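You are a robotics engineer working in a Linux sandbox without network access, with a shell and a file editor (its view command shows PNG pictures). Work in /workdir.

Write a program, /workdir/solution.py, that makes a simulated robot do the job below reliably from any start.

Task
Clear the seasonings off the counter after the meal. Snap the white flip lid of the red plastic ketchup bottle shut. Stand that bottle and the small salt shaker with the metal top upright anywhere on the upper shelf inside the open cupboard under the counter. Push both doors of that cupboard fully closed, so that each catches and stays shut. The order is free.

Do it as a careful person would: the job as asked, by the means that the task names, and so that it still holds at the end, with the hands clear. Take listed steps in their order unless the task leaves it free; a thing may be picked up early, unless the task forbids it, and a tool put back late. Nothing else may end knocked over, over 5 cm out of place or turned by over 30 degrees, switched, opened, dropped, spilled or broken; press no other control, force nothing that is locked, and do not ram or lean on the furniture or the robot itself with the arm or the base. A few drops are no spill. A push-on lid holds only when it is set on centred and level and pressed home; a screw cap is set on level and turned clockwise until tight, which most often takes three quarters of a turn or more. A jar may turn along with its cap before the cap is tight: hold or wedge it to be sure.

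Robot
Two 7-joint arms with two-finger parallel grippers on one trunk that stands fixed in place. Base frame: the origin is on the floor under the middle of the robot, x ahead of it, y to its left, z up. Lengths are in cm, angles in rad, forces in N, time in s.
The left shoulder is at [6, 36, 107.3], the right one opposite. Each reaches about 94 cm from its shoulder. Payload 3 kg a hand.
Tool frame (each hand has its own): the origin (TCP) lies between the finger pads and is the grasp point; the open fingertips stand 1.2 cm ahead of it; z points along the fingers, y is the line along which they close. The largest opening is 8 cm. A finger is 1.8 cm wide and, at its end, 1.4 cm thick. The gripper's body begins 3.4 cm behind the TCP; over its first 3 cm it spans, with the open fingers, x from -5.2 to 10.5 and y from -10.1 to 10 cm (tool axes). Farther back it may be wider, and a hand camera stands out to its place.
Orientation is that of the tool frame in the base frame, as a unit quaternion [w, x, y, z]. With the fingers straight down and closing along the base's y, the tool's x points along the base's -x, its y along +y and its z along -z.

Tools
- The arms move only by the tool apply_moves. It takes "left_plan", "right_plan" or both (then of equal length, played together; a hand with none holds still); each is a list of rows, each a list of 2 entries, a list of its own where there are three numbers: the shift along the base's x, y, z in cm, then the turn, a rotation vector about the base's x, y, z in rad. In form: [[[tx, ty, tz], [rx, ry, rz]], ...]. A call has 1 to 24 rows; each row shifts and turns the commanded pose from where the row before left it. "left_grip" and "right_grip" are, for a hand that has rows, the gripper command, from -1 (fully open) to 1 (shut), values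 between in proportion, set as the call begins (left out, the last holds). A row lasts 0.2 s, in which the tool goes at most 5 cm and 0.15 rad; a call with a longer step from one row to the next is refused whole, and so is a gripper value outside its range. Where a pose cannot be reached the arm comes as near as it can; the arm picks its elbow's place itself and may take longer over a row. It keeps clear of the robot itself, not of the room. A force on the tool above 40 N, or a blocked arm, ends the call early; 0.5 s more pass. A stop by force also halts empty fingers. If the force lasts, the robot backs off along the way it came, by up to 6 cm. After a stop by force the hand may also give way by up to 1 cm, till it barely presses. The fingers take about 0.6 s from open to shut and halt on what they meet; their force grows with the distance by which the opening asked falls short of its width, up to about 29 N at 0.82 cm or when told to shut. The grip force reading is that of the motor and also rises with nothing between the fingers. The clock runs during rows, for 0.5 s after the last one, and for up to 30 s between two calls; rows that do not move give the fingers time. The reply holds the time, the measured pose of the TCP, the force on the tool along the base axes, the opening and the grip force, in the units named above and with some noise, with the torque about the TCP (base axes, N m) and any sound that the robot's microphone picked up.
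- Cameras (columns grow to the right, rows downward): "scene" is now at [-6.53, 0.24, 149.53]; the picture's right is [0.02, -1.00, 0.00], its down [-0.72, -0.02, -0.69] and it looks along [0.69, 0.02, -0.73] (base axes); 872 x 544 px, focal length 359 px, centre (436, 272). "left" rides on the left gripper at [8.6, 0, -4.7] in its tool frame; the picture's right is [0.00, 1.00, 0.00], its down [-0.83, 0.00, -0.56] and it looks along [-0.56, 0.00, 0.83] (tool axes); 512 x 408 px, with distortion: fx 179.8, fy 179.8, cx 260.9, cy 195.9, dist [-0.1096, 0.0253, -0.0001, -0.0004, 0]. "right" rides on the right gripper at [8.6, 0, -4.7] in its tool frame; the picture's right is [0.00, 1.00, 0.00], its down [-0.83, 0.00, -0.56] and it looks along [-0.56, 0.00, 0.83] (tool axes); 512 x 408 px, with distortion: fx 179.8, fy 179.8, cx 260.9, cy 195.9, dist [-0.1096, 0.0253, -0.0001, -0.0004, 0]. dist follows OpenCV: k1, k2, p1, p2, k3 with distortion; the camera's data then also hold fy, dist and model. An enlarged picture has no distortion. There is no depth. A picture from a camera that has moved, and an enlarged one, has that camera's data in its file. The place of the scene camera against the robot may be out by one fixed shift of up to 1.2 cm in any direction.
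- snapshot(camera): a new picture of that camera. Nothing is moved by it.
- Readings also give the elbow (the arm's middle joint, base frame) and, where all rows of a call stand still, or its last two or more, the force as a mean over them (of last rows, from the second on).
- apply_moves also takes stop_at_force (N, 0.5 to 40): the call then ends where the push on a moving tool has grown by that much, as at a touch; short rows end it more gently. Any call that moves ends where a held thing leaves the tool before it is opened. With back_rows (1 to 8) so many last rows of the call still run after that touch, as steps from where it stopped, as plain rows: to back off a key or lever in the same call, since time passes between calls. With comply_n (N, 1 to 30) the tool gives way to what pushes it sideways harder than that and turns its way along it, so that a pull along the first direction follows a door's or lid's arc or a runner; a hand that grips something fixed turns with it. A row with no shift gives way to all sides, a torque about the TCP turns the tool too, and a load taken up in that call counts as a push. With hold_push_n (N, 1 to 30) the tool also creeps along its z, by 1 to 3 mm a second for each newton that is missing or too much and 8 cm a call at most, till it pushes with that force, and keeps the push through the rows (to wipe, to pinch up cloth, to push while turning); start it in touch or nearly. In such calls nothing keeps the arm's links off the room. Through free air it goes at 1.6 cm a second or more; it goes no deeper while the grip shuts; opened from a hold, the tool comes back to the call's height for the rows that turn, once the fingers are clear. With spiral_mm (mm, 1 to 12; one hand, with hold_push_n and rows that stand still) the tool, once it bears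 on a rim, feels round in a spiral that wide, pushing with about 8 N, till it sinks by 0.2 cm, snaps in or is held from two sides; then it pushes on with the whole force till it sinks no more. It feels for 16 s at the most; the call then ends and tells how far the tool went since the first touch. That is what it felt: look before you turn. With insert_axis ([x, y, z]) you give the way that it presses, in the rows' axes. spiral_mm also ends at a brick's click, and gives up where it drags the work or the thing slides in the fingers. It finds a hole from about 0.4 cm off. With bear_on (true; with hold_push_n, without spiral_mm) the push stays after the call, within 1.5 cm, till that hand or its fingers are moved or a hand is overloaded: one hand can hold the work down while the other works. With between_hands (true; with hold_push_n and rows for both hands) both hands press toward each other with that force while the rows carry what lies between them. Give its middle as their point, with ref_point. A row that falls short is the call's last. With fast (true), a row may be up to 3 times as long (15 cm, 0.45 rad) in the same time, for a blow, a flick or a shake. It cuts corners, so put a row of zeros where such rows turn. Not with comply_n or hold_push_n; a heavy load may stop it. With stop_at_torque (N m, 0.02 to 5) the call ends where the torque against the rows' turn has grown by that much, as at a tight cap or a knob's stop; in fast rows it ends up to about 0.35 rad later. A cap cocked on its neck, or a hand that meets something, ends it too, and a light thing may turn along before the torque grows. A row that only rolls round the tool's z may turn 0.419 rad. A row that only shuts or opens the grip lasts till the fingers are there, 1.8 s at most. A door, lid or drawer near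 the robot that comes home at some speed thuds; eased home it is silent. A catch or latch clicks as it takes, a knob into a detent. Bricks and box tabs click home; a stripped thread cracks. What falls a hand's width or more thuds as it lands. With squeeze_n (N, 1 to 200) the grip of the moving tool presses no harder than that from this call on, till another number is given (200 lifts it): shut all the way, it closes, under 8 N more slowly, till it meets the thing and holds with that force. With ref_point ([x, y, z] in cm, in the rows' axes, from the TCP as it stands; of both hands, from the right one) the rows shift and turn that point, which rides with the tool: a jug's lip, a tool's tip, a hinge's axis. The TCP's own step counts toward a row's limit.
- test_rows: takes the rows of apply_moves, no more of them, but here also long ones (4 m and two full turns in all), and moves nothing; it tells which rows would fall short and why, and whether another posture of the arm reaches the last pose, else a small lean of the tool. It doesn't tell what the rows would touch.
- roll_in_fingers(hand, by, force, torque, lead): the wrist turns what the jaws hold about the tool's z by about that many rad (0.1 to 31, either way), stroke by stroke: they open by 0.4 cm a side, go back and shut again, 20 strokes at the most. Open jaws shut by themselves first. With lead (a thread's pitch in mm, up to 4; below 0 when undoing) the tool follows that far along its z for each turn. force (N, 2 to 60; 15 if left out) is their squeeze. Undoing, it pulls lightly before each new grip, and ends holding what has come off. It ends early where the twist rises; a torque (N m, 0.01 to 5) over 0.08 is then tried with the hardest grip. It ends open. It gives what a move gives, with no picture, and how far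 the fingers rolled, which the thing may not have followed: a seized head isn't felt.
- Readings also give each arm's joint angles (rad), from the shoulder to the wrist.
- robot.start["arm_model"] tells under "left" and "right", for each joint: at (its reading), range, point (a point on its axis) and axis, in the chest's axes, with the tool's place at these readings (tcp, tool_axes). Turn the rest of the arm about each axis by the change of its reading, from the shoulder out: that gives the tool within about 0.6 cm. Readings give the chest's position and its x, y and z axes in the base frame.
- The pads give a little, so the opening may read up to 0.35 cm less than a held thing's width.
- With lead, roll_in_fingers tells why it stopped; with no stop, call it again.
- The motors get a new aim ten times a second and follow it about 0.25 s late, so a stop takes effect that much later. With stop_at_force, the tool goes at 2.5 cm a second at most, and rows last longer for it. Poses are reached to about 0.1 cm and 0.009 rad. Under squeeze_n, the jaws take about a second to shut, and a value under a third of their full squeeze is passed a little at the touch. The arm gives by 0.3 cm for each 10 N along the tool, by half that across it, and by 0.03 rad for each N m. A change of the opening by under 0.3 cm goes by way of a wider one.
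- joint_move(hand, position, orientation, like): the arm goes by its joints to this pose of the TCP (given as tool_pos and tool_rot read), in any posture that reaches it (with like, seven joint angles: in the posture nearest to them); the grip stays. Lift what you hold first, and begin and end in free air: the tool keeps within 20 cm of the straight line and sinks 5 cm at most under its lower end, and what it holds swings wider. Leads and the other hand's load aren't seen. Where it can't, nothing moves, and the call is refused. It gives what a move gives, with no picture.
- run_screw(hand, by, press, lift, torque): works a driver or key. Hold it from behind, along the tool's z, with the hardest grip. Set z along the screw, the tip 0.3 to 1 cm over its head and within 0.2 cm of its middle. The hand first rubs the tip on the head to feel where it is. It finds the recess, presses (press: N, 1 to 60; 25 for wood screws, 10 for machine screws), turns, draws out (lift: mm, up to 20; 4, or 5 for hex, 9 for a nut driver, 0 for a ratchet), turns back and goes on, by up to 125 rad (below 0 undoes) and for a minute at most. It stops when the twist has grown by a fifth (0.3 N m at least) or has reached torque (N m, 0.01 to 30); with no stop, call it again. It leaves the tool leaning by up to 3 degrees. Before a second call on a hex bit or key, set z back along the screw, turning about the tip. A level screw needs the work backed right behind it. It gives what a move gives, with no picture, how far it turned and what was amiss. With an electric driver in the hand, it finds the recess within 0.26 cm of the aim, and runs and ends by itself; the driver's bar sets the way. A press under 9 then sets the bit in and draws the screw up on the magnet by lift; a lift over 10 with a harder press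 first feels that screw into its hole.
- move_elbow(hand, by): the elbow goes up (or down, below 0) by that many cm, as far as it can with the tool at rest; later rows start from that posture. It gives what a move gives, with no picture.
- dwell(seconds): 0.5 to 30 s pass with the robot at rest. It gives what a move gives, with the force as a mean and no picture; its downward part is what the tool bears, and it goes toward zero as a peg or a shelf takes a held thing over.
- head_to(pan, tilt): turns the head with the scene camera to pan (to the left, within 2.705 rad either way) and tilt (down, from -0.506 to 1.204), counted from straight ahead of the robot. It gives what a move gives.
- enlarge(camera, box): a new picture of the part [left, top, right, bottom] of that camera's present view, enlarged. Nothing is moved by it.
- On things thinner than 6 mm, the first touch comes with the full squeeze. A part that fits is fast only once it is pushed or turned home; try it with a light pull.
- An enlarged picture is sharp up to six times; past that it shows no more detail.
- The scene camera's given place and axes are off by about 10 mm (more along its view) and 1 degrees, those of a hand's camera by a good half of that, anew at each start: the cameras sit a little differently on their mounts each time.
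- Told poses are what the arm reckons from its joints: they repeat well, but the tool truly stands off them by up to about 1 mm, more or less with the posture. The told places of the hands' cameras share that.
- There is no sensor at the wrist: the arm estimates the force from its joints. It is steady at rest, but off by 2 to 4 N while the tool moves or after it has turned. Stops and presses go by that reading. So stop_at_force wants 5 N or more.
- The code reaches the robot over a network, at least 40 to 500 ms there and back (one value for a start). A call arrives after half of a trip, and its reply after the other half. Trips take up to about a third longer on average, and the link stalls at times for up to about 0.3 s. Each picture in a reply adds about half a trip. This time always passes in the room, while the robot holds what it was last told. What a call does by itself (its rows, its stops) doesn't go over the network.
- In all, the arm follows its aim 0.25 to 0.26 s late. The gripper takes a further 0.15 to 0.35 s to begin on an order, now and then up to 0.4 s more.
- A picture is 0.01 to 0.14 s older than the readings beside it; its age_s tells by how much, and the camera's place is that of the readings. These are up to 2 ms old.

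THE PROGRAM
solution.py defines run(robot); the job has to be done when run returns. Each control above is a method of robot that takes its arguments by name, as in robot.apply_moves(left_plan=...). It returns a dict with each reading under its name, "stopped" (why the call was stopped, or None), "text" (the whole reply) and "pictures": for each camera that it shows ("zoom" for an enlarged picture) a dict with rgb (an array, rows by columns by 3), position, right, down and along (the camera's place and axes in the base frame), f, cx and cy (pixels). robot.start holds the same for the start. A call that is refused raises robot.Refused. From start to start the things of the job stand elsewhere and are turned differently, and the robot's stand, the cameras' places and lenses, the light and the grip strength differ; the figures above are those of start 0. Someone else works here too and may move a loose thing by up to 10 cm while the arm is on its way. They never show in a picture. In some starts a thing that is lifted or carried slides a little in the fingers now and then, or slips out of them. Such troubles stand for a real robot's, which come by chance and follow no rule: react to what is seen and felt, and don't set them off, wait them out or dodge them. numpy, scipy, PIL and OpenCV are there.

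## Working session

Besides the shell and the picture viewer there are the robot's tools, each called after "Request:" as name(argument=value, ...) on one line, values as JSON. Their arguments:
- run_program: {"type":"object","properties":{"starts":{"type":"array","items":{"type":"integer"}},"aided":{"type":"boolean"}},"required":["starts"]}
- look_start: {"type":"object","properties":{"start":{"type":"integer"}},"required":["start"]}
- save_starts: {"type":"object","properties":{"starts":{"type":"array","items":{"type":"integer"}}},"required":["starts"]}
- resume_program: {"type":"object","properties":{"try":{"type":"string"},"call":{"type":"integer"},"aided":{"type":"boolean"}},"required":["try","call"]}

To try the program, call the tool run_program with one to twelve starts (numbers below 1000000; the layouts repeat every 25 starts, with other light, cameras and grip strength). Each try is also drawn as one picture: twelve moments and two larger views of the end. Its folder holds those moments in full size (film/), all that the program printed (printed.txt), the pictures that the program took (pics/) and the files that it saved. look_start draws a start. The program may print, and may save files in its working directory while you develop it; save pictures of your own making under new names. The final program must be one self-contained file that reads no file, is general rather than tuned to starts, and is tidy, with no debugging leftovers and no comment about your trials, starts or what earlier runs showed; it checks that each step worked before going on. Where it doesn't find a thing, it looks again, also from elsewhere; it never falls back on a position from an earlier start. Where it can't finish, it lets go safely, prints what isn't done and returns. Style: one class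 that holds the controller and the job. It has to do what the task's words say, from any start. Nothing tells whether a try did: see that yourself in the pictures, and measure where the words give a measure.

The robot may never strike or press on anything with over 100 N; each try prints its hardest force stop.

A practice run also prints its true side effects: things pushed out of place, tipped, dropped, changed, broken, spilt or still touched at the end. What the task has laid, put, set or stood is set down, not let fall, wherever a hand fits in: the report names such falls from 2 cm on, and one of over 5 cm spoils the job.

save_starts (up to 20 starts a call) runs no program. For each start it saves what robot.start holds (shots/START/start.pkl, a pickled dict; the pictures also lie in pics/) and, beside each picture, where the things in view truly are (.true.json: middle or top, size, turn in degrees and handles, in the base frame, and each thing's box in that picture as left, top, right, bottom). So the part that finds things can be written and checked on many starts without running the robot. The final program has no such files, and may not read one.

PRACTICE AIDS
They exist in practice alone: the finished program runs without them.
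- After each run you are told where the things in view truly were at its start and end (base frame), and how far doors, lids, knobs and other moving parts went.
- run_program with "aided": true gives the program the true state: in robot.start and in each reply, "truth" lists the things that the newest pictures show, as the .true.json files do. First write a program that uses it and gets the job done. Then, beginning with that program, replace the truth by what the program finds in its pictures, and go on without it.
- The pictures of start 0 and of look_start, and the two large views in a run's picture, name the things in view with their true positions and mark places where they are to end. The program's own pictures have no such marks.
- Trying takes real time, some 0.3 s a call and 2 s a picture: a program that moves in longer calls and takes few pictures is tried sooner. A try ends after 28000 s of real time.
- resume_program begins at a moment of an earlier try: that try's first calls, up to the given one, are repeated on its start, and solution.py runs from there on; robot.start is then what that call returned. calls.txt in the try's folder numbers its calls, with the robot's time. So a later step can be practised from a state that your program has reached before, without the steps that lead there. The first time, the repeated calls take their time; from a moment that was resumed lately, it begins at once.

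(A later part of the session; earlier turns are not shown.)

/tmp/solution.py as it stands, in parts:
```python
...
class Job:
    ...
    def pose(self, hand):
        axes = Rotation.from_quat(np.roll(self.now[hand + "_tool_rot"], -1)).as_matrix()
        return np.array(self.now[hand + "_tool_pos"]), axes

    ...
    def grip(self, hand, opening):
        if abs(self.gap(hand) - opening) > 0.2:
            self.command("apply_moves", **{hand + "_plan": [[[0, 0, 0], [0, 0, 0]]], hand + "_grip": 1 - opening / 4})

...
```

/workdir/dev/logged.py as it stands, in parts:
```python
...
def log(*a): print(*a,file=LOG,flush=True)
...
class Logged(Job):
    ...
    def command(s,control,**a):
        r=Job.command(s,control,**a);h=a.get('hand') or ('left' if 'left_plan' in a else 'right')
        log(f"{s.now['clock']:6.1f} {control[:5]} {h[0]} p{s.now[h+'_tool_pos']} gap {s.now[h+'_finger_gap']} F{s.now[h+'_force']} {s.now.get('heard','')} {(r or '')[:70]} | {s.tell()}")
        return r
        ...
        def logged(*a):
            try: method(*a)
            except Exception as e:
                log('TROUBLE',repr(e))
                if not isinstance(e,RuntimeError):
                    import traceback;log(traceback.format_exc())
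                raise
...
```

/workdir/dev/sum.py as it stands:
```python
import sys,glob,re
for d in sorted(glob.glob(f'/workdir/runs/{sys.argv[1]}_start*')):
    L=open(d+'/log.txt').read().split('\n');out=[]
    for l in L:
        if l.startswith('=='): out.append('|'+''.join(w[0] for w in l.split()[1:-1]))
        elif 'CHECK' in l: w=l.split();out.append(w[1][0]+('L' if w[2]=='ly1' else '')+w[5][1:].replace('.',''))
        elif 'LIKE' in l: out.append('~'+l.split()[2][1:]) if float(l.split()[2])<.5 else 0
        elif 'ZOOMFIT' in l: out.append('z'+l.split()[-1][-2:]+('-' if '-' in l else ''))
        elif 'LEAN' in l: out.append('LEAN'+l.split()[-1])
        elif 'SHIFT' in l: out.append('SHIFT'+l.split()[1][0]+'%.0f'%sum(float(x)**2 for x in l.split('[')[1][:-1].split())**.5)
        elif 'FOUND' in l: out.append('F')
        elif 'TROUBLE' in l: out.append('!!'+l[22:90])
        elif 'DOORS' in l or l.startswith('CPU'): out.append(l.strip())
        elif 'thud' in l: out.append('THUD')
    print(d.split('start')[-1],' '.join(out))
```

Request:
run_program(starts=[286,319,250,252,255,256,258,259,260,262,266,271], aided=true)

```text
start 286: the program ran to its end; ended at 343 s after 173 calls; force stops 0; side effects: none; picture: runs/033_start286/film.png
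truly, at the start (base frame, cm): tomato ketchup bottle flip lid middle [81.0, 36.9, 113.0], turned to 100.0 degrees (shut 0.0, open 150.0); tomato ketchup bottle middle [81.1, 39.7, 101.2], turned 178.0 degrees; salt shaker middle [60.7, 26.1, 95.8], turned 72.0 degrees; left cupboard door middle [45.1, 24.7, 51.3], turned to 20.0 degrees (shut 0.0, open 108.0); right cupboard door middle [82.4, -35.0, 51.3], turned to 90.0 degrees (shut 0.0, open 108.0)
truly, at the end (base frame, cm): tomato ketchup bottle flip lid middle [83.3, 10.2, 72.3], turned to -0.0 degrees (shut 0.0, open 150.0); tomato ketchup bottle middle [83.3, 10.2, 62.0], turned 118.0 degrees; top cupboard shelf top [87.9, 33.7, 52.3], turned -45.0 degrees; salt shaker middle [74.3, 15.6, 56.7], turned 44.0 degrees; left cupboard door middle [51.4, 29.5, 51.3], turned to -0.0 degrees (shut 0.0, open 108.0); right cupboard door middle [83.6, -2.8, 51.3], turned to -0.0 degrees (shut 0.0, open 108.0)
truly, parts that move: tomato ketchup bottle flip lid turns from 0 (shut) to 150 (open) degrees: 100 at the start, -0 to 100 on the way, -0 at the end; left cupboard door turns from 0 (shut) to 108 (open) degrees: 20 at the start, -0 to 54.8 on the way, -0 at the end; right cupboard door turns from 0 (shut) to 108 (open) degrees: 90 at the start, 0 to 90 on the way, -0 at the end; kitchen scale tare button slides from 0 (shut) to 2 (open) mm: -0 at the start, -0 to -0 on the way, -0 at the end; dial turns from 0 (shut) to 355 (open) degrees: 0 at the start, 0 to 0 on the way, 0 at the end
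The job is done.

start 319: the program ran to its end; ended at 530 s after 229 calls; force stops 0; side effects: none; picture: runs/033_start319/film.png
truly, at the start (base frame, cm): tomato ketchup bottle flip lid middle [60.4, 22.6, 113.0], turned to 100.0 degrees (shut 0.0, open 150.0); tomato ketchup bottle middle [63.0, 23.4, 101.2], turned 107.0 degrees; top cupboard shelf top [87.9, 19.6, 52.3], turned -45.0 degrees; salt shaker middle [89.4, 8.2, 95.8], turned 130.0 degrees; left cupboard door middle [45.1, 10.5, 51.3], turned to 20.0 degrees (shut 0.0, open 108.0); right cupboard door middle [82.4, -49.1, 51.3], turned to 90.0 degrees (shut 0.0, open 108.0); tea towel middle [38.1, 39.5, 91.7], its own corners [[41.2, 23.1, 91.5], [41.7, 23.4, 91.7], [40.9, 24.1, 91.8], [40.6, 24.0, 91.9]], 26% lying open; kitchen scale tare button middle [59.7, 42.0, 93.3], slid to -0.0 (shut 0.0, open 0.2)
truly, at the end (base frame, cm): tomato ketchup bottle flip lid middle [83.6, -4.6, 72.3], turned to -0.0 degrees (shut 0.0, open 150.0); tomato ketchup bottle middle [83.5, -4.6, 62.0], turned 83.0 degrees; salt shaker middle [74.3, 1.0, 56.7], turned 112.0 degrees; left cupboard door middle [51.4, 15.3, 51.3], turned to -0.0 degrees (shut 0.0, open 108.0); right cupboard door middle [83.6, -16.9, 51.3], turned to -0.0 degrees (shut 0.0, open 108.0)
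truly, parts that move: tomato ketchup bottle flip lid turns from 0 (shut) to 150 (open) degrees: 100 at the start, -0 to 100 on the way, -0 at the end; left cupboard door turns from 0 (shut) to 108 (open) degrees: 20 at the start, -0 to 54.8 on the way, -0 at the end; right cupboard door turns from 0 (shut) to 108 (open) degrees: 90 at the start, 0 to 90 on the way, -0 at the end; kitchen scale tare button slides from 0 (shut) to 2 (open) mm: -0 at the start, -0 to -0 on the way, -0 at the end; dial turns from 0 (shut) to 355 (open) degrees: 0 at the start, 0 to 0 on the way, 0 at the end
Trouble while trying to put the bottle and the shaker on the shelf: the shaker slid in the fingers
Trouble while trying to put the shaker down: the shaker is not seen where it should be
The job is done.

start 250: the program ran to its end; ended at 361 s after 178 calls; force stops 0; side effects: none; picture: runs/033_start250/film.png
truly, at the start (base frame, cm): tomato ketchup bottle flip lid middle [82.9, 4.6, 113.0], turned to 100.0 degrees (shut 0.0, open 150.0); tomato ketchup bottle middle [80.8, 6.3, 101.2], turned -129.0 degrees; salt shaker middle [71.5, 33.0, 95.8], turned 22.0 degrees; left cupboard door middle [64.3, 40.5, 51.3], turned to 20.0 degrees (shut 0.0, open 108.0); right cupboard door middle [48.5, -28.0, 51.3], turned to 90.0 degrees (shut 0.0, open 108.0)
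truly, at the end (base frame, cm): top cupboard shelf top [101.0, 16.7, 52.3], turned -90.0 degrees; salt shaker middle [78.9, 7.5, 56.7], turned -4.0 degrees; left cupboard door middle [72.2, 39.5, 51.3], turned to -0.0 degrees (shut 0.0, open 108.0); right cupboard door middle [72.2, -6.1, 51.3], turned to -0.0 degrees (shut 0.0, open 108.0)
truly, parts that move: tomato ketchup bottle flip lid turns from 0 (shut) to 150 (open) degrees: 100 at the start, -0 to 100 on the way, -0 at the end; left cupboard door turns from 0 (shut) to 108 (open) degrees: 20 at the start, -0 to 20 on the way, -0 at the end; right cupboard door turns from 0 (shut) to 108 (open) degrees: 90 at the start, 0 to 90 on the way, -0 at the end; kitchen scale tare button slides from 0 (shut) to 2 (open) mm: -0 at the start, -0 to -0 on the way, -0 at the end
The job is done.

start 252: the program ran to its end; ended at 424 s after 194 calls; force stops 0; side effects: none; picture: runs/033_start252/film.png
truly, at the start (base frame, cm): tomato ketchup bottle flip lid middle [80.0, -17.0, 113.0], turned to 100.0 degrees (shut 0.0, open 150.0); tomato ketchup bottle middle [81.9, -19.0, 101.2], turned 43.0 degrees; salt shaker middle [73.0, -24.8, 95.8], turned -146.0 degrees; left cupboard door middle [54.3, 10.5, 51.3], turned to 20.0 degrees (shut 0.0, open 108.0); right cupboard door middle [38.5, -58.0, 51.3], turned to 90.0 degrees (shut 0.0, open 108.0)
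truly, at the end (base frame, cm): tomato ketchup bottle flip lid middle [70.8, -29.1, 72.3], turned to -0.0 degrees (shut 0.0, open 150.0); tomato ketchup bottle middle [70.8, -29.1, 62.0], turned -59.0 degrees; salt shaker middle [69.8, -43.8, 56.7], turned 156.0 degrees; left cupboard door middle [62.2, 9.5, 51.3], turned to -0.0 degrees (shut 0.0, open 108.0); right cupboard door middle [62.2, -36.1, 51.3], turned to -0.0 degrees (shut 0.0, open 108.0)
truly, parts that move: tomato ketchup bottle flip lid turns from 0 (shut) to 150 (open) degrees: 100 at the start, -0 to 100 on the way, -0 at the end; left cupboard door turns from 0 (shut) to 108 (open) degrees: 20 at the start, -0 to 20 on the way, -0 at the end; right cupboard door turns from 0 (shut) to 108 (open) degrees: 90 at the start, 0 to 90 on the way, -0 at the end; kitchen scale tare button slides from 0 (shut) to 2 (open) mm: -0 at the start, -0 to -0 on the way, -0 at the end; top drawer slides from 0 (shut) to 475 (open) mm: 0 at the start, 0 to 0 on the way, 0 at the end
The job is done.

start 255: the program ran to its end; ended at 401 s after 195 calls; force stops 0; side effects: none; picture: runs/033_start255/film.png
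truly, at the start (base frame, cm): tomato ketchup bottle flip lid middle [59.1, -0.9, 113.0], turned to 100.0 degrees (shut 0.0, open 150.0); tomato ketchup bottle middle [61.4, -2.4, 101.2], turned 57.0 degrees; salt shaker middle [81.3, -10.9, 95.8], turned -7.0 degrees; left cupboard door middle [54.3, 10.5, 51.3], turned to 20.0 degrees (shut 0.0, open 108.0); right cupboard door middle [38.5, -58.0, 51.3], turned to 90.0 degrees (shut 0.0, open 108.0)
truly, at the end (base frame, cm): tomato ketchup bottle flip lid middle [72.0, -31.4, 72.3], turned to -0.0 degrees (shut 0.0, open 150.0); tomato ketchup bottle middle [72.0, -31.4, 62.0], turned -63.0 degrees; salt shaker middle [69.6, -44.9, 56.7], turned -84.0 degrees; left cupboard door middle [62.2, 9.5, 51.3], turned to -0.0 degrees (shut 0.0, open 108.0); right cupboard door middle [62.2, -36.1, 51.3], turned to -0.0 degrees (shut 0.0, open 108.0)
truly, parts that move: tomato ketchup bottle flip lid turns from 0 (shut) to 150 (open) degrees: 100 at the start, -0 to 100 on the way, -0 at the end; left cupboard door turns from 0 (shut) to 108 (open) degrees: 20 at the start, -0 to 20 on the way, -0 at the end; right cupboard door turns from 0 (shut) to 108 (open) degrees: 90 at the start, 0 to 90 on the way, -0 at the end; kitchen scale tare button slides from 0 (shut) to 2 (open) mm: -0 at the start, -0 to -0 on the way, -0 at the end; top drawer slides from 0 (shut) to 475 (open) mm: 0 at the start, 0 to 0 on the way, 0 at the end; second drawer slides from 0 (shut) to 475 (open) mm: 0 at the start, 0 to 0 on the way, 0 at the end
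The job is done.

start 256: the program ran to its end; ended at 341 s after 181 calls; force stops 0; side effects: none; picture: runs/033_start256/film.png
truly, at the start (base frame, cm): tomato ketchup bottle flip lid middle [85.0, 6.7, 113.0], turned to 100.0 degrees (shut 0.0, open 150.0); tomato ketchup bottle middle [83.7, 9.1, 101.2], turned -151.0 degrees; top cupboard shelf top [96.0, 11.7, 52.3], turned -90.0 degrees; salt shaker middle [83.6, 23.3, 95.8], turned 56.0 degrees; left cupboard door middle [59.3, 35.5, 51.3], turned to 20.0 degrees (shut 0.0, open 108.0); right cupboard door middle [43.5, -33.0, 51.3], turned to 90.0 degrees (shut 0.0, open 108.0)
truly, at the end (base frame, cm): top cupboard shelf top [96.0, 11.7, 52.3], turned -90.0 degrees; salt shaker middle [74.0, 5.2, 56.7], turned 98.0 degrees; left cupboard door middle [67.2, 34.5, 51.3], turned to -0.0 degrees (shut 0.0, open 108.0); right cupboard door middle [67.2, -11.1, 51.3], turned to -0.0 degrees (shut 0.0, open 108.0)
truly, parts that move: tomato ketchup bottle flip lid turns from 0 (shut) to 150 (open) degrees: 100 at the start, -0 to 100 on the way, -0 at the end; left cupboard door turns from 0 (shut) to 108 (open) degrees: 20 at the start, -0 to 20 on the way, -0 at the end; right cupboard door turns from 0 (shut) to 108 (open) degrees: 90 at the start, 0 to 90 on the way, -0 at the end; kitchen scale tare button slides from 0 (shut) to 2 (open) mm: -0 at the start, -0 to -0 on the way, -0 at the end; rear left burner knob turns from 0 (shut) to 165 (open) degrees: 0 at the start, 0 to 0 on the way, 0 at the end
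The job is done.

start 258: the program ran to its end; ended at 382 s after 181 calls; force stops 0; side effects: none; picture: runs/033_start258/film.png
truly, at the start (base frame, cm): tomato ketchup bottle flip lid middle [82.1, 3.0, 113.0], turned to 100.0 degrees (shut 0.0, open 150.0); tomato ketchup bottle middle [79.5, 2.3, 101.2], turned -75.0 degrees; top cupboard shelf top [101.0, -23.3, 52.3], turned -90.0 degrees; salt shaker middle [91.5, -28.9, 95.8], turned -166.0 degrees; left cupboard door middle [64.3, 0.5, 51.3], turned to 20.0 degrees (shut 0.0, open 108.0); right cupboard door middle [48.5, -68.0, 51.3], turned to 90.0 degrees (shut 0.0, open 108.0)
truly, at the end (base frame, cm): tomato ketchup bottle flip lid middle [80.8, -52.1, 72.3], turned to -0.0 degrees (shut 0.0, open 150.0); tomato ketchup bottle middle [80.9, -52.1, 62.0], turned -108.0 degrees; salt shaker middle [79.2, -42.0, 56.7], turned -172.0 degrees; left cupboard door middle [72.2, -0.5, 51.3], turned to -0.0 degrees (shut 0.0, open 108.0); right cupboard door middle [72.2, -46.1, 51.3], turned to -0.0 degrees (shut 0.0, open 108.0)
truly, parts that move: tomato ketchup bottle flip lid turns from 0 (shut) to 150 (open) degrees: 100 at the start, -0 to 100 on the way, -0 at the end; left cupboard door turns from 0 (shut) to 108 (open) degrees: 20 at the start, -0 to 20 on the way, -0 at the end; right cupboard door turns from 0 (shut) to 108 (open) degrees: 90 at the start, 0 to 90 on the way, -0 at the end; kitchen scale tare button slides from 0 (shut) to 2 (open) mm: -0 at the start, -0 to -0 on the way, -0 at the end
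The job is done.

start 259: the program ran to its end; ended at 309 s after 172 calls; force stops 0; side effects: none; picture: runs/033_start259/film.png
truly, at the start (base frame, cm): tomato ketchup bottle flip lid middle [71.1, 58.7, 113.0], turned to 100.0 degrees (shut 0.0, open 150.0); tomato ketchup bottle middle [70.8, 61.4, 101.2], turned -173.0 degrees; salt shaker middle [61.2, 77.4, 95.8], turned -157.0 degrees; left cupboard door middle [31.0, 74.2, 51.3], turned to 20.0 degrees (shut 0.0, open 108.0); right cupboard door middle [68.2, 14.5, 51.3], turned to 90.0 degrees (shut 0.0, open 108.0)
truly, at the end (base frame, cm): tomato ketchup bottle flip lid middle [77.5, 52.3, 72.3], turned to -0.0 degrees (shut 0.0, open 150.0); tomato ketchup bottle middle [77.6, 52.3, 62.0], turned -68.0 degrees; salt shaker middle [69.3, 58.0, 56.7], turned -136.0 degrees; left cupboard door middle [37.3, 79.0, 51.3], turned to -0.0 degrees (shut 0.0, open 108.0); right cupboard door middle [69.5, 46.7, 51.3], turned to -0.0 degrees (shut 0.0, open 108.0)
truly, parts that move: tomato ketchup bottle flip lid turns from 0 (shut) to 150 (open) degrees: 100 at the start, -0 to 100 on the way, -0 at the end; left cupboard door turns from 0 (shut) to 108 (open) degrees: 20 at the start, -0 to 20 on the way, -0 at the end; right cupboard door turns from 0 (shut) to 108 (open) degrees: 90 at the start, 0 to 90 on the way, -0 at the end; kitchen scale tare button slides from 0 (shut) to 2 (open) mm: -0 at the start, -0 to -0 on the way, -0 at the end
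The job is done.

start 260: the program ran to its end; ended at 328 s after 165 calls; force stops 0; side effects: none; picture: runs/033_start260/film.png
truly, at the start (base frame, cm): tomato ketchup bottle flip lid middle [67.5, 7.6, 113.0], turned to 100.0 degrees (shut 0.0, open 150.0); tomato ketchup bottle middle [68.5, 10.1, 101.2], turned 159.0 degrees; salt shaker middle [65.6, 19.3, 95.8], turned 73.0 degrees; left cupboard door middle [59.3, 45.5, 51.3], turned to 20.0 degrees (shut 0.0, open 108.0); right cupboard door middle [43.5, -23.0, 51.3], turned to 90.0 degrees (shut 0.0, open 108.0)
truly, at the end (base frame, cm): tomato ketchup bottle flip lid middle [76.5, 3.8, 72.3], turned to -0.0 degrees (shut 0.0, open 150.0); tomato ketchup bottle middle [76.5, 3.8, 62.0], turned -85.0 degrees; top cupboard shelf top [96.0, 21.7, 52.3], turned -90.0 degrees; salt shaker middle [74.1, 15.4, 56.7], turned -146.0 degrees; left cupboard door middle [67.2, 44.5, 51.3], turned to -0.0 degrees (shut 0.0, open 108.0); right cupboard door middle [67.2, -1.1, 51.3], turned to -0.0 degrees (shut 0.0, open 108.0)
truly, parts that move: tomato ketchup bottle flip lid turns from 0 (shut) to 150 (open) degrees: 100 at the start, -0 to 100 on the way, -0 at the end; left cupboard door turns from 0 (shut) to 108 (open) degrees: 20 at the start, -0 to 20 on the way, -0 at the end; right cupboard door turns from 0 (shut) to 108 (open) degrees: 90 at the start, 0 to 90 on the way, -0 at the end; kitchen scale tare button slides from 0 (shut) to 2 (open) mm: -0 at the start, -0 to -0 on the way, -0 at the end
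The job is done.

start 262: the program ran to its end; ended at 345 s after 183 calls; force stops 0; side effects: none; picture: runs/033_start262/film.png
truly, at the start (base frame, cm): tomato ketchup bottle flip lid middle [92.1, 24.6, 113.0], turned to 100.0 degrees (shut 0.0, open 150.0); tomato ketchup bottle middle [92.1, 21.9, 101.2], turned 0.0 degrees; salt shaker middle [79.4, 27.5, 95.8], turned -104.0 degrees; left cupboard door middle [59.4, 55.5, 51.3], turned to 20.0 degrees (shut 0.0, open 108.0); right cupboard door middle [43.5, -13.0, 51.3], turned to 90.0 degrees (shut 0.0, open 108.0)
truly, at the end (base frame, cm): tomato ketchup bottle flip lid middle [77.0, 6.2, 72.3], turned to -0.0 degrees (shut 0.0, open 150.0); tomato ketchup bottle middle [77.0, 6.2, 62.0], turned 29.0 degrees; top cupboard shelf top [96.0, 31.7, 52.3], turned -90.0 degrees; salt shaker middle [73.9, 19.0, 56.7], turned -66.0 degrees; left cupboard door middle [67.2, 54.5, 51.3], turned to -0.0 degrees (shut 0.0, open 108.0); right cupboard door middle [67.2, 8.9, 51.3], turned to -0.0 degrees (shut 0.0, open 108.0)
truly, parts that move: tomato ketchup bottle flip lid turns from 0 (shut) to 150 (open) degrees: 100 at the start, -0 to 100 on the way, -0 at the end; left cupboard door turns from 0 (shut) to 108 (open) degrees: 20 at the start, -0 to 20 on the way, -0 at the end; right cupboard door turns from 0 (shut) to 108 (open) degrees: 90 at the start, 0 to 90 on the way, -0 at the end; kitchen scale tare button slides from 0 (shut) to 2 (open) mm: -0 at the start, -0 to -0 on the way, -0 at the end; dial turns from 0 (shut) to 355 (open) degrees: 0 at the start, 0 to 0 on the way, 0 at the end
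Trouble while trying to put the bottle on the shelf: the bottle is not seen where it should be
The job is done.

start 266: the program ran to its end; ended at 410 s after 218 calls; force stops 0; side effects: none; picture: runs/033_start266/film.png
truly, at the start (base frame, cm): tomato ketchup bottle flip lid middle [42.3, 85.4, 113.0], turned to 100.0 degrees (shut 0.0, open 150.0); tomato ketchup bottle middle [45.0, 85.7, 101.2], turned 96.0 degrees; top cupboard shelf top [33.3, 101.0, 52.3], turned 0.0 degrees; salt shaker middle [33.1, 92.8, 95.8], turned -25.0 degrees; left cupboard door middle [9.5, 64.3, 51.3], turned to 20.0 degrees (shut 0.0, open 108.0); right cupboard door middle [78.0, 48.5, 51.3], turned to 90.0 degrees (shut 0.0, open 108.0)
truly, at the end (base frame, cm): tomato ketchup bottle flip lid middle [50.4, 80.7, 72.3], turned to -0.0 degrees (shut 0.0, open 150.0); tomato ketchup bottle middle [50.5, 80.6, 62.0], turned -141.0 degrees; top cupboard shelf top [33.3, 101.0, 52.3], turned 0.0 degrees; salt shaker middle [38.6, 79.8, 56.7], turned 144.0 degrees; left cupboard door middle [10.5, 72.2, 51.3], turned to -0.0 degrees (shut 0.0, open 108.0); right cupboard door middle [56.1, 72.2, 51.3], turned to -0.0 degrees (shut 0.0, open 108.0)
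truly, parts that move: tomato ketchup bottle flip lid turns from 0 (shut) to 150 (open) degrees: 100 at the start, -0 to 100 on the way, -0 at the end; left cupboard door turns from 0 (shut) to 108 (open) degrees: 20 at the start, -0 to 20 on the way, -0 at the end; right cupboard door turns from 0 (shut) to 108 (open) degrees: 90 at the start, 0 to 90 on the way, -0 at the end; kitchen scale tare button slides from 0 (shut) to 2 (open) mm: -0 at the start, -0 to -0 on the way, -0 at the end; dial turns from 0 (shut) to 355 (open) degrees: 0 at the start, 0 to 0 on the way, 0 at the end
Trouble while trying to snap the lid shut: the bottle is not seen where it should be
Trouble while trying to put the bottle and the shaker on the shelf: the shaker slid in the fingers
Trouble while trying to put the shaker down: the shaker is not seen where it should be
The job is done.

start 271: the program ran to its end; ended at 356 s after 169 calls; force stops 0; side effects: none; picture: runs/033_start271/film.png
truly, at the start (base frame, cm): tomato ketchup bottle flip lid middle [75.1, 18.3, 113.0], turned to 100.0 degrees (shut 0.0, open 150.0); tomato ketchup bottle middle [75.0, 15.6, 101.2], turned -3.0 degrees; salt shaker middle [66.3, 7.5, 95.8], turned 109.0 degrees; left cupboard door middle [59.4, 55.5, 51.3], turned to 20.0 degrees (shut 0.0, open 108.0); right cupboard door middle [43.5, -13.0, 51.3], turned to 90.0 degrees (shut 0.0, open 108.0)
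truly, at the end (base frame, cm): tomato ketchup bottle flip lid middle [76.8, 10.2, 72.3], turned to -0.0 degrees (shut 0.0, open 150.0); tomato ketchup bottle middle [76.8, 10.2, 62.0], turned 102.0 degrees; top cupboard shelf top [96.0, 31.7, 52.3], turned -90.0 degrees; salt shaker middle [74.5, 21.1, 56.7], turned 90.0 degrees; left cupboard door middle [67.2, 54.5, 51.3], turned to -0.0 degrees (shut 0.0, open 108.0); right cupboard door middle [67.2, 8.9, 51.3], turned to -0.0 degrees (shut 0.0, open 108.0)
truly, parts that move: tomato ketchup bottle flip lid turns from 0 (shut) to 150 (open) degrees: 100 at the start, -0 to 100 on the way, -0 at the end; left cupboard door turns from 0 (shut) to 108 (open) degrees: 20 at the start, -0 to 20 on the way, -0 at the end; right cupboard door turns from 0 (shut) to 108 (open) degrees: 90 at the start, 0 to 90 on the way, -0 at the end; kitchen scale tare button slides from 0 (shut) to 2 (open) mm: -0 at the start, -0 to -0 on the way, -0 at the end
The job is done.
```

```bash
cd /workdir; python dev/sum.py 033; for s in 250 256; do grep "b\[" runs/033_start$s/log.txt | tail -1 | cut -c1-220; done
```

```text
250 |lotk b38 F s25 F |stls b30 |ptbatsots z18 s15 ~.36 z19 s15 |ptbots b37 b47 |strd |stld |ctlh |ctrh CPU 51
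252 |lotk b30 F s25 F |stls b31 |ptbatsots z15 s11 ~.26 ~.34 z14 s12 |ptbots b36 b40 |strd |stld |ctlh |ctrh CPU 57
255 |lotk b33 F s22 F |stls b35 |ptbatsots z19 s18 ~.34 ~.40 z11 s15 |ptbots b35 ~.00 ~.00 ~.00 ~.00 ~.00 ~.00 b33 |strd |stld |ctlh |ctrh CPU 60
256 |lotk b37 F s25 F |stls b19 |ptbatsots z14 s13 ~.40 ~.39 z24 s22 |ptbots b40 ~.00 ~.48 ~.00 b34 |strd |stld |ctlh |ctrh CPU 56
258 |lotk b31 F s24 F |stls b38 |ptbatsots z19 s21 z09 s07 |ptbots b35 b34 |strd |stld |ctlh |ctrh CPU 49
259 |lotk b44 F s21 F |stls b41 |ptbatsots z14 s16 ~.41 ~.38 ~.47 z16 s14 |ptbots b35 b41 |strd |stld |ctlh |ctrh CPU 45
260 |lotk b43 F s25 F |stls b38 |ptbatsots z16 s14 ~.37 z13 s18 |ptbots b33 ~.22 b34 |strd |stld |ctlh |ctrh CPU 62
262 |lotk b44 F s20 F |stls b28 |ptbatsots z14 s10 ~.33 z18 s17 |ptbots b43 ~.47 b011 b011 !!the bottle is not seen where it should be') |ftba b28 F |strd |stld |ctlh |ctrh CPU 53
266 |lotk b26 F s19 F |stls b11 b18 !!the bottle is not seen where it should be') |ftba b37 F |stls b10 |ptbatsots z13 s10 ~.03 !!the shaker slid in the fingers') |ptsd z05- s007 s004 !!the shaker is not seen where it should be') |ftsa s15 F |ptbatsots z19 s15 ~.41 ~.47 z19 s13 |ptbots b38 b37 |strd |stld |ctlh |ctrh CPU 62
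271 |lotk b29 F s24 F |stls b28 |ptbatsots z21 s16 z22 s20 |ptbots b30 b35 |strd |stld |ctlh |ctrh CPU 56
286 |lotk b29 F s24 F |stls b39 |ptbatsots z21 s16 z12 s07 |ptbots b21 b25 |strd |stld |ctlh |ctrh CPU 53
319 |lotk b43 F s17 F |stls b31 |ptbatsots z21 s22 ~.08 !!the shaker slid in the fingers') |ptsd z07 s000 s07 !!the shaker is not seen where it should be') |ftsa s26 F |ptbatsots z12 s13 ~.41 z12 s07 |ptbots b39 b39 |strd |stld |ctlh |ctrh CPU 71
 361.2 joint l p[13.36, 79.01, 126.42] gap 0.0 F[2.6, 1.5, 1.2]   | b[81.3, -8.8, 62.0] tilt 0 s[78.9, 7.5, 56.7] tilt 0 [-0.0, -0.0, -0.0]
 340.5 joint l p[21.74, 76.57, 126.42] gap 0.0 F[3.9, 5.1, 2.1]   | b[76.3, -14.1, 62.0] tilt 0 s[74.0, 5.2, 56.7] tilt 0 [-0.0, -0.0, -0.0]
```

```bash
cd /workdir; for s in 266 319; do grep -B12 -A2 "TROUBLE.*not seen" runs/033_start$s/log.txt | cut -c1-200; echo ======; done; grep -B10 "TROUBLE.*not seen" runs/033_start262/log.txt | cut -c1-200
```

```text
   PIC 15 left look_at
   KITCHEN [33.24 71.27  1.57] [20.05 90.64] {'left': array([ 0.6 ,  0.01, -0.12, -0.01,  0.01, -0.01]), 'right': array([ 0.32, -0.88,  0.34, -0.  ,  0.01,  0.  ])}
== snap the lid shut 24
  96.3 apply l p[49.74, 51.06, 66.6] gap 0.0 F[-3.3, 1.6, 2.9]   | b[45.0, 85.7, 101.2] tilt 0 s[33.1, 92.8, 95.8] tilt 0 [100.0, 20.0, 90.0]
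  98.6 joint l p[63.55, 59.62, 98.43] gap 0.0 F[-3.7, 0.4, 1.3]   | b[45.0, 85.7, 101.2] tilt 0 s[33.1, 92.8, 95.8] tilt 0 [100.0, 20.0, 90.0]
 101.0 joint l p[40.33, 85.39, 120.63] gap 0.0 F[-2.5, 0.1, -0.2]   | b[45.0, 85.7, 101.2] tilt 0 s[33.1, 92.8, 95.8] tilt 0 [100.0, 20.0, 90.0]
 102.4 joint l p[38.94, 84.16, 117.97] gap 0.0 F[-4.0, -0.3, 0.9]   | b[45.0, 85.7, 101.2] tilt 0 s[33.1, 92.8, 95.8] tilt 0 [100.0, 20.0, 90.0]
   PIC 16 left confirm
   CHECK bottle ly0 z91 fit 0.11 ev 6 d [-0.02  0.24 -0.01]
   PIC 17 left confirm
   CHECK bottle ly0 z91 fit 0.18 ev 11 d [-0.06  0.11 -0.02]
   FIND bottle ly0 n1 fit 0.13 ev 9 at [45.02 85.89 -0.43]
TROUBLE RuntimeError('the bottle is not seen where it should be')
== find the bottle again 26
 105.6 apply l p[38.95, 84.17, 117.99] gap 7.99 F[-4.1, -0.4, 1.0]   | b[45.0, 85.7, 101.2] tilt 0 s[33.1, 92.8, 95.8] tilt 0 [100.0, 20.0, 90.0]
--
 182.9 apply l p[30.85, 81.5, 100.06] gap 4.03 F[-0.7, -0.6, 0.0]   | b[45.0, 85.7, 101.2] tilt 0 s[31.3, 83.0, 96.0] tilt 9 [-0.0, 20.0, 90.0]
 184.2 apply l p[30.85, 81.5, 100.07] gap 4.75 F[-0.7, -0.9, -0.1]   | b[45.0, 85.7, 101.2] tilt 0 s[31.5, 83.0, 96.0] tilt 6 [-0.0, 20.0, 90.0]
 185.5 apply l p[30.85, 81.5, 100.07] gap 5.54 F[-1.2, -0.6, -0.2]   | b[45.0, 85.7, 101.2] tilt 0 s[31.7, 83.1, 95.9] tilt 4 [-0.0, 20.0, 90.0]
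 186.8 apply l p[30.85, 81.5, 100.07] gap 7.99 F[-1.4, -0.9, 0.5]   | b[45.0, 85.7, 101.2] tilt 0 s[31.8, 83.2, 95.8] tilt 0 [-0.0, 20.0, 90.0]
 188.8 apply l p[28.35, 87.47, 104.59] gap 7.99 F[-1.4, -0.6, -0.7]   | b[45.0, 85.7, 101.2] tilt 0 s[31.8, 83.2, 95.8] tilt 0 [-0.0, 20.0, 90.0]
   PIC 33 left confirm
   PIC 34 left confirm
   ZOOMFIT -0.05
   PIC 35 left confirm
   CHECK shaker ly0 z91 fit -0.07 ev -5 d [ 0.1  -0.19  0.  ]
   PIC 36 left confirm
   CHECK shaker ly0 z91 fit -0.04 ev -3 d [-0.09 -0.37  0.  ]
TROUBLE RuntimeError('the shaker is not seen where it should be')
== find the shaker again 42
 193.8 apply l p[25.74, 82.73, 123.77] gap 7.99 F[-2.0, 0.2, 0.3]   | b[45.0, 85.7, 101.2] tilt 0 s[31.8, 83.2, 95.8] tilt 0 [-0.0, 20.0, 90.0]
======
 241.8 apply l p[66.44, 1.77, 100.15] gap 4.03 F[-2.0, -0.3, 1.3]   | b[63.0, 23.4, 101.2] tilt 0 s[67.5, 2.3, 95.8] tilt 0 [-0.0, 54.8, 90.0]
 243.4 apply l p[66.44, 1.77, 100.15] gap 4.83 F[-2.4, -0.5, 1.3]   | b[63.0, 23.4, 101.2] tilt 0 s[67.5, 2.3, 95.8] tilt 0 [-0.0, 54.8, 90.0]
 244.9 apply l p[66.44, 1.77, 100.15] gap 5.63 F[-2.3, -0.3, 1.6]   | b[63.0, 23.4, 101.2] tilt 0 s[67.5, 2.3, 95.8] tilt 0 [-0.0, 54.8, 90.0]
 246.5 apply l p[66.44, 1.77, 100.15] gap 8.01 F[-1.6, -0.3, 1.5]   | b[63.0, 23.4, 101.2] tilt 0 s[67.5, 2.3, 95.8] tilt 0 [-0.0, 54.8, 90.0]
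 248.8 apply l p[61.41, -2.98, 104.28] gap 8.01 F[1.6, -0.5, 0.7]   | b[63.0, 23.4, 101.2] tilt 0 s[67.5, 2.3, 95.8] tilt 0 [-0.0, 54.8, 90.0]
   PIC 28 left confirm
   PIC 29 left confirm
   ZOOMFIT 0.07
   PIC 30 left confirm
   CHECK shaker ly0 z91 fit -0.00 ev -0 d [ 0.17 -0.05  0.  ]
   PIC 31 left confirm
   CHECK shaker ly0 z91 fit 0.07 ev 5 d [ 0.18 -0.1   0.  ]
TROUBLE RuntimeError('the shaker is not seen where it should be')
== find the shaker again 44
 254.3 apply l p[56.79, -7.56, 111.98] gap 8.01 F[-1.0, -0.7, 0.0]   | b[63.0, 23.4, 101.2] tilt 0 s[67.5, 2.3, 95.8] tilt 0 [-0.0, 54.8, 90.0]
======
 226.0 apply l p[76.32, 9.19, 71.21] gap 4.6 F[-0.9, -0.8, -0.5]   | b[76.7, 8.5, 62.1] tilt 2 s[73.9, 19.0, 56.7] tilt 0 [0.1, 20.0, 90.0]
 227.1 apply l p[76.31, 9.18, 71.18] gap 5.4 F[0.0, 0.4, -0.9]   | b[76.8, 8.3, 62.1] tilt 1 s[73.9, 19.0, 56.7] tilt 0 [0.1, 20.0, 90.0]
 228.4 apply l p[76.42, 9.2, 71.21] gap 6.2 F[-0.3, -0.4, -2.0]   | b[77.0, 7.8, 62.1] tilt 2 s[73.9, 19.0, 56.7] tilt 0 [0.1, 20.0, 90.0]
 229.7 apply l p[76.41, 9.2, 71.16] gap 8.0 F[-0.2, -0.2, -1.2]   | b[77.1, 7.1, 62.1] tilt 1 s[73.9, 19.0, 56.7] tilt 0 [0.2, 20.0, 90.0]
 231.8 apply l p[68.44, 8.08, 71.24] gap 8.0 F[0.4, -1.0, 0.2]   | b[77.0, 6.3, 62.1] tilt 1 s[73.9, 19.0, 56.7] tilt 0 [-0.0, 20.0, 90.0]
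   PIC 41 left confirm
   CHECK bottle ly0 z52 fit -0.11 ev -6 d [ 0.21  0.06 -0.01]
   PIC 42 left confirm
   CHECK bottle ly0 z52 fit -0.11 ev -6 d [ 0.18  0.1  -0.01]
   FIND bottle ly0 n1 fit 0.36 ev 19 at [78.83  6.11  2.44]
TROUBLE RuntimeError('the bottle is not seen where it should be')
```

```bash
cd /workdir; grep -B34 "TROUBLE.*not seen" runs/033_start262/log.txt | grep -v PIC | head -22 | cut -c1-230; grep -E " 22[0-9]\.[0-9] s" runs/033_start262/calls.txt; cat > dev/t_rel.py <<'EOF'
exec(open('/workdir/dev/logged.py').read())
def run(robot):
    j=Logged(robot);h='left'
    log('rot',j.pose(h)[1], j.now[h+'_force'],j.now[h+'_moment'])
    def st(): log([(t['centre'],t['yaw'],t['tilt']) for t in j.now['truth'] if 'ketchup bottle'==t['name'][-14:]],j.now[h+'_finger_force'],j.now[h+'_moment'])
    r=robot.snapshot(camera=h);j.now=r|{k:v for k,v in j.now.items() if k not in r};st()
    for k,g in enumerate((4.6,5.4,6.2,8)):
        j.grip(h,g)
        for _ in range(4): j.command('dwell',seconds=.7);st()
EOF
echo "exec(open('/workdir/dev/t_rel.py').read())" > solution.py
```

```text
   LIKE bottle 0.47
 197.7 apply l p[58.31, 21.83, 111.84] gap 3.9 F[0.6, 6.0, -1.1]   | b[58.3, 21.7, 102.8] tilt 1 s[73.9, 19.0, 56.7] tilt 0 [0.3, 20.0, 90.0]
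   LIKE bottle 0.71
 200.3 joint l p[45.14, 4.75, 108.16] gap 3.9 F[-4.2, 2.5, -0.4]   | b[45.3, 5.5, 99.2] tilt 5 s[73.9, 19.0, 56.7] tilt 0 [0.3, 20.0, 90.0]
 202.4 joint l p[28.39, 3.14, 92.39] gap 3.9 F[-2.0, 2.3, -0.7]   | b[28.2, 3.1, 83.3] tilt 2 s[73.9, 19.0, 56.7] tilt 0 [-0.0, 20.0, 90.0]
 204.4 joint l p[27.84, 8.86, 85.15] gap 3.9 F[-2.0, 3.3, -0.7]   | b[27.6, 8.8, 76.1] tilt 3 s[73.9, 19.0, 56.7] tilt 0 [-0.0, 20.0, 90.0]
 205.9 joint l p[26.56, 16.66, 76.86] gap 3.9 F[-2.2, 2.3, -1.1]   | b[27.2, 17.0, 67.8] tilt 4 s[73.9, 19.0, 56.7] tilt 0 [0.0, 20.0, 90.0]
 207.3 joint l p[30.18, 23.34, 70.77] gap 3.9 F[-5.0, 0.4, -2.2]   | b[31.0, 23.4, 61.7] tilt 5 s[73.9, 19.0, 56.7] tilt 0 [0.0, 20.0, 90.0]
 208.7 joint l p[36.97, 25.97, 66.06] gap 3.9 F[-2.0, -1.6, -1.2]   | b[37.1, 26.1, 56.9] tilt 2 s[73.9, 19.0, 56.7] tilt 0 [0.1, 20.0, 90.0]
 210.3 joint l p[52.05, 24.76, 68.24] gap 3.9 F[-4.4, -1.1, -2.4]   | b[53.0, 24.3, 59.2] tilt 7 s[73.9, 19.0, 56.7] tilt 0 [0.2, 20.0, 90.0]
 212.0 joint l p[61.41, 18.76, 70.97] gap 3.9 F[-5.5, -2.9, -1.4]   | b[61.6, 18.6, 61.8] tilt 2 s[73.9, 19.0, 56.7] tilt 0 [0.3, 20.0, 90.0]
 214.0 joint l p[66.44, 8.02, 74.43] gap 3.9 F[-5.5, -2.0, -0.3]   | b[66.5, 7.9, 65.3] tilt 1 s[73.9, 19.0, 56.7] tilt 0 [0.3, 20.0, 90.0]
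 216.2 apply l p[69.35, 8.36, 72.87] gap 3.9 F[-1.7, -1.1, -2.7]   | b[69.5, 8.2, 63.7] tilt 1 s[73.9, 19.0, 56.7] tilt 0 [0.3, 20.0, 90.0]
   LIKE bottle 0.84
 218.8 apply l p[72.92, 8.94, 72.91] gap 3.9 F[1.1, 0.5, -1.8]   | b[73.0, 8.8, 63.8] tilt 2 s[73.9, 19.0, 56.7] tilt 0 [0.3, 20.0, 90.0]
   LIKE bottle 0.89
 221.8 apply l p[76.35, 9.22, 72.86] gap 3.9 F[-0.3, 0.2, -2.9]   | b[76.5, 9.1, 63.7] tilt 2 s[73.9, 19.0, 56.7] tilt 0 [0.3, 20.0, 90.0]
   LIKE bottle 0.82
 224.5 apply l p[76.32, 9.2, 71.24] gap 3.9 F[0.5, -1.3, 1.0]  stopped in row 9 (left hand): the force on the tool changed by as much | b[76.4, 9.0, 62.1] tilt 2 s[73.9, 19.0, 56.7] tilt 0 [0.3, 20.0, 90.0]
 226.0 apply l p[76.32, 9.19, 71.21] gap 4.6 F[-0.9, -0.8, -0.5]   | b[76.7, 8.5, 62.1] tilt 2 s[73.9, 19.0, 56.7] tilt 0 [0.1, 20.0, 90.0]
 227.1 apply l p[76.31, 9.18, 71.18] gap 5.4 F[0.0, 0.4, -0.9]   | b[76.8, 8.3, 62.1] tilt 1 s[73.9, 19.0, 56.7] tilt 0 [0.1, 20.0, 90.0]
 228.4 apply l p[76.42, 9.2, 71.21] gap 6.2 F[-0.3, -0.4, -2.0]   | b[77.0, 7.8, 62.1] tilt 2 s[73.9, 19.0, 56.7] tilt 0 [0.1, 20.0, 90.0]
131 221.8 s apply_moves
132 222.0 s snapshot
133 224.5 s apply_moves
134 226.0 s apply_moves
135 227.1 s apply_moves
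136 228.4 s apply_moves
137 229.7 s apply_moves
```

```bash
cd /workdir && ls && ls src && wc -l src/*.py && cat solution.py && cat dev/t_rel.py && ls runs | tail -15
```

```text
__pycache__
dev
pics
runs
shots
solution.py
src
start0
00_head.py
10_arm.py
20_kitchen.py
30_vision.py
34_things.py
36_clutter.py
40_job.py
42_look.py
44_work.py
48_run.py
    20 src/00_head.py
   402 src/10_arm.py
   143 src/20_kitchen.py
   290 src/30_vision.py
   195 src/34_things.py
    45 src/36_clutter.py
   162 src/40_job.py
   160 src/42_look.py
   424 src/44_work.py
   133 src/48_run.py
  1974 total
exec(open('/workdir/dev/t_rel.py').read())
exec(open('/workdir/dev/logged.py').read())
def run(robot):
    j=Logged(robot);h='left'
    log('rot',j.pose(h)[1], j.now[h+'_force'],j.now[h+'_moment'])
    def st(): log([(t['centre'],t['yaw'],t['tilt']) for t in j.now['truth'] if 'ketchup bottle'==t['name'][-14:]],j.now[h+'_finger_force'],j.now[h+'_moment'])
    r=robot.snapshot(camera=h);j.now=r|{k:v for k,v in j.now.items() if k not in r};st()
    for k,g in enumerate((4.6,5.4,6.2,8)):
        j.grip(h,g)
        for _ in range(4): j.command('dwell',seconds=.7);st()
032_start270
032_start274
032_start294
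033_start250
033_start252
033_start255
033_start256
033_start258
033_start259
033_start260
033_start262
033_start266
033_start271
033_start286
033_start319
```

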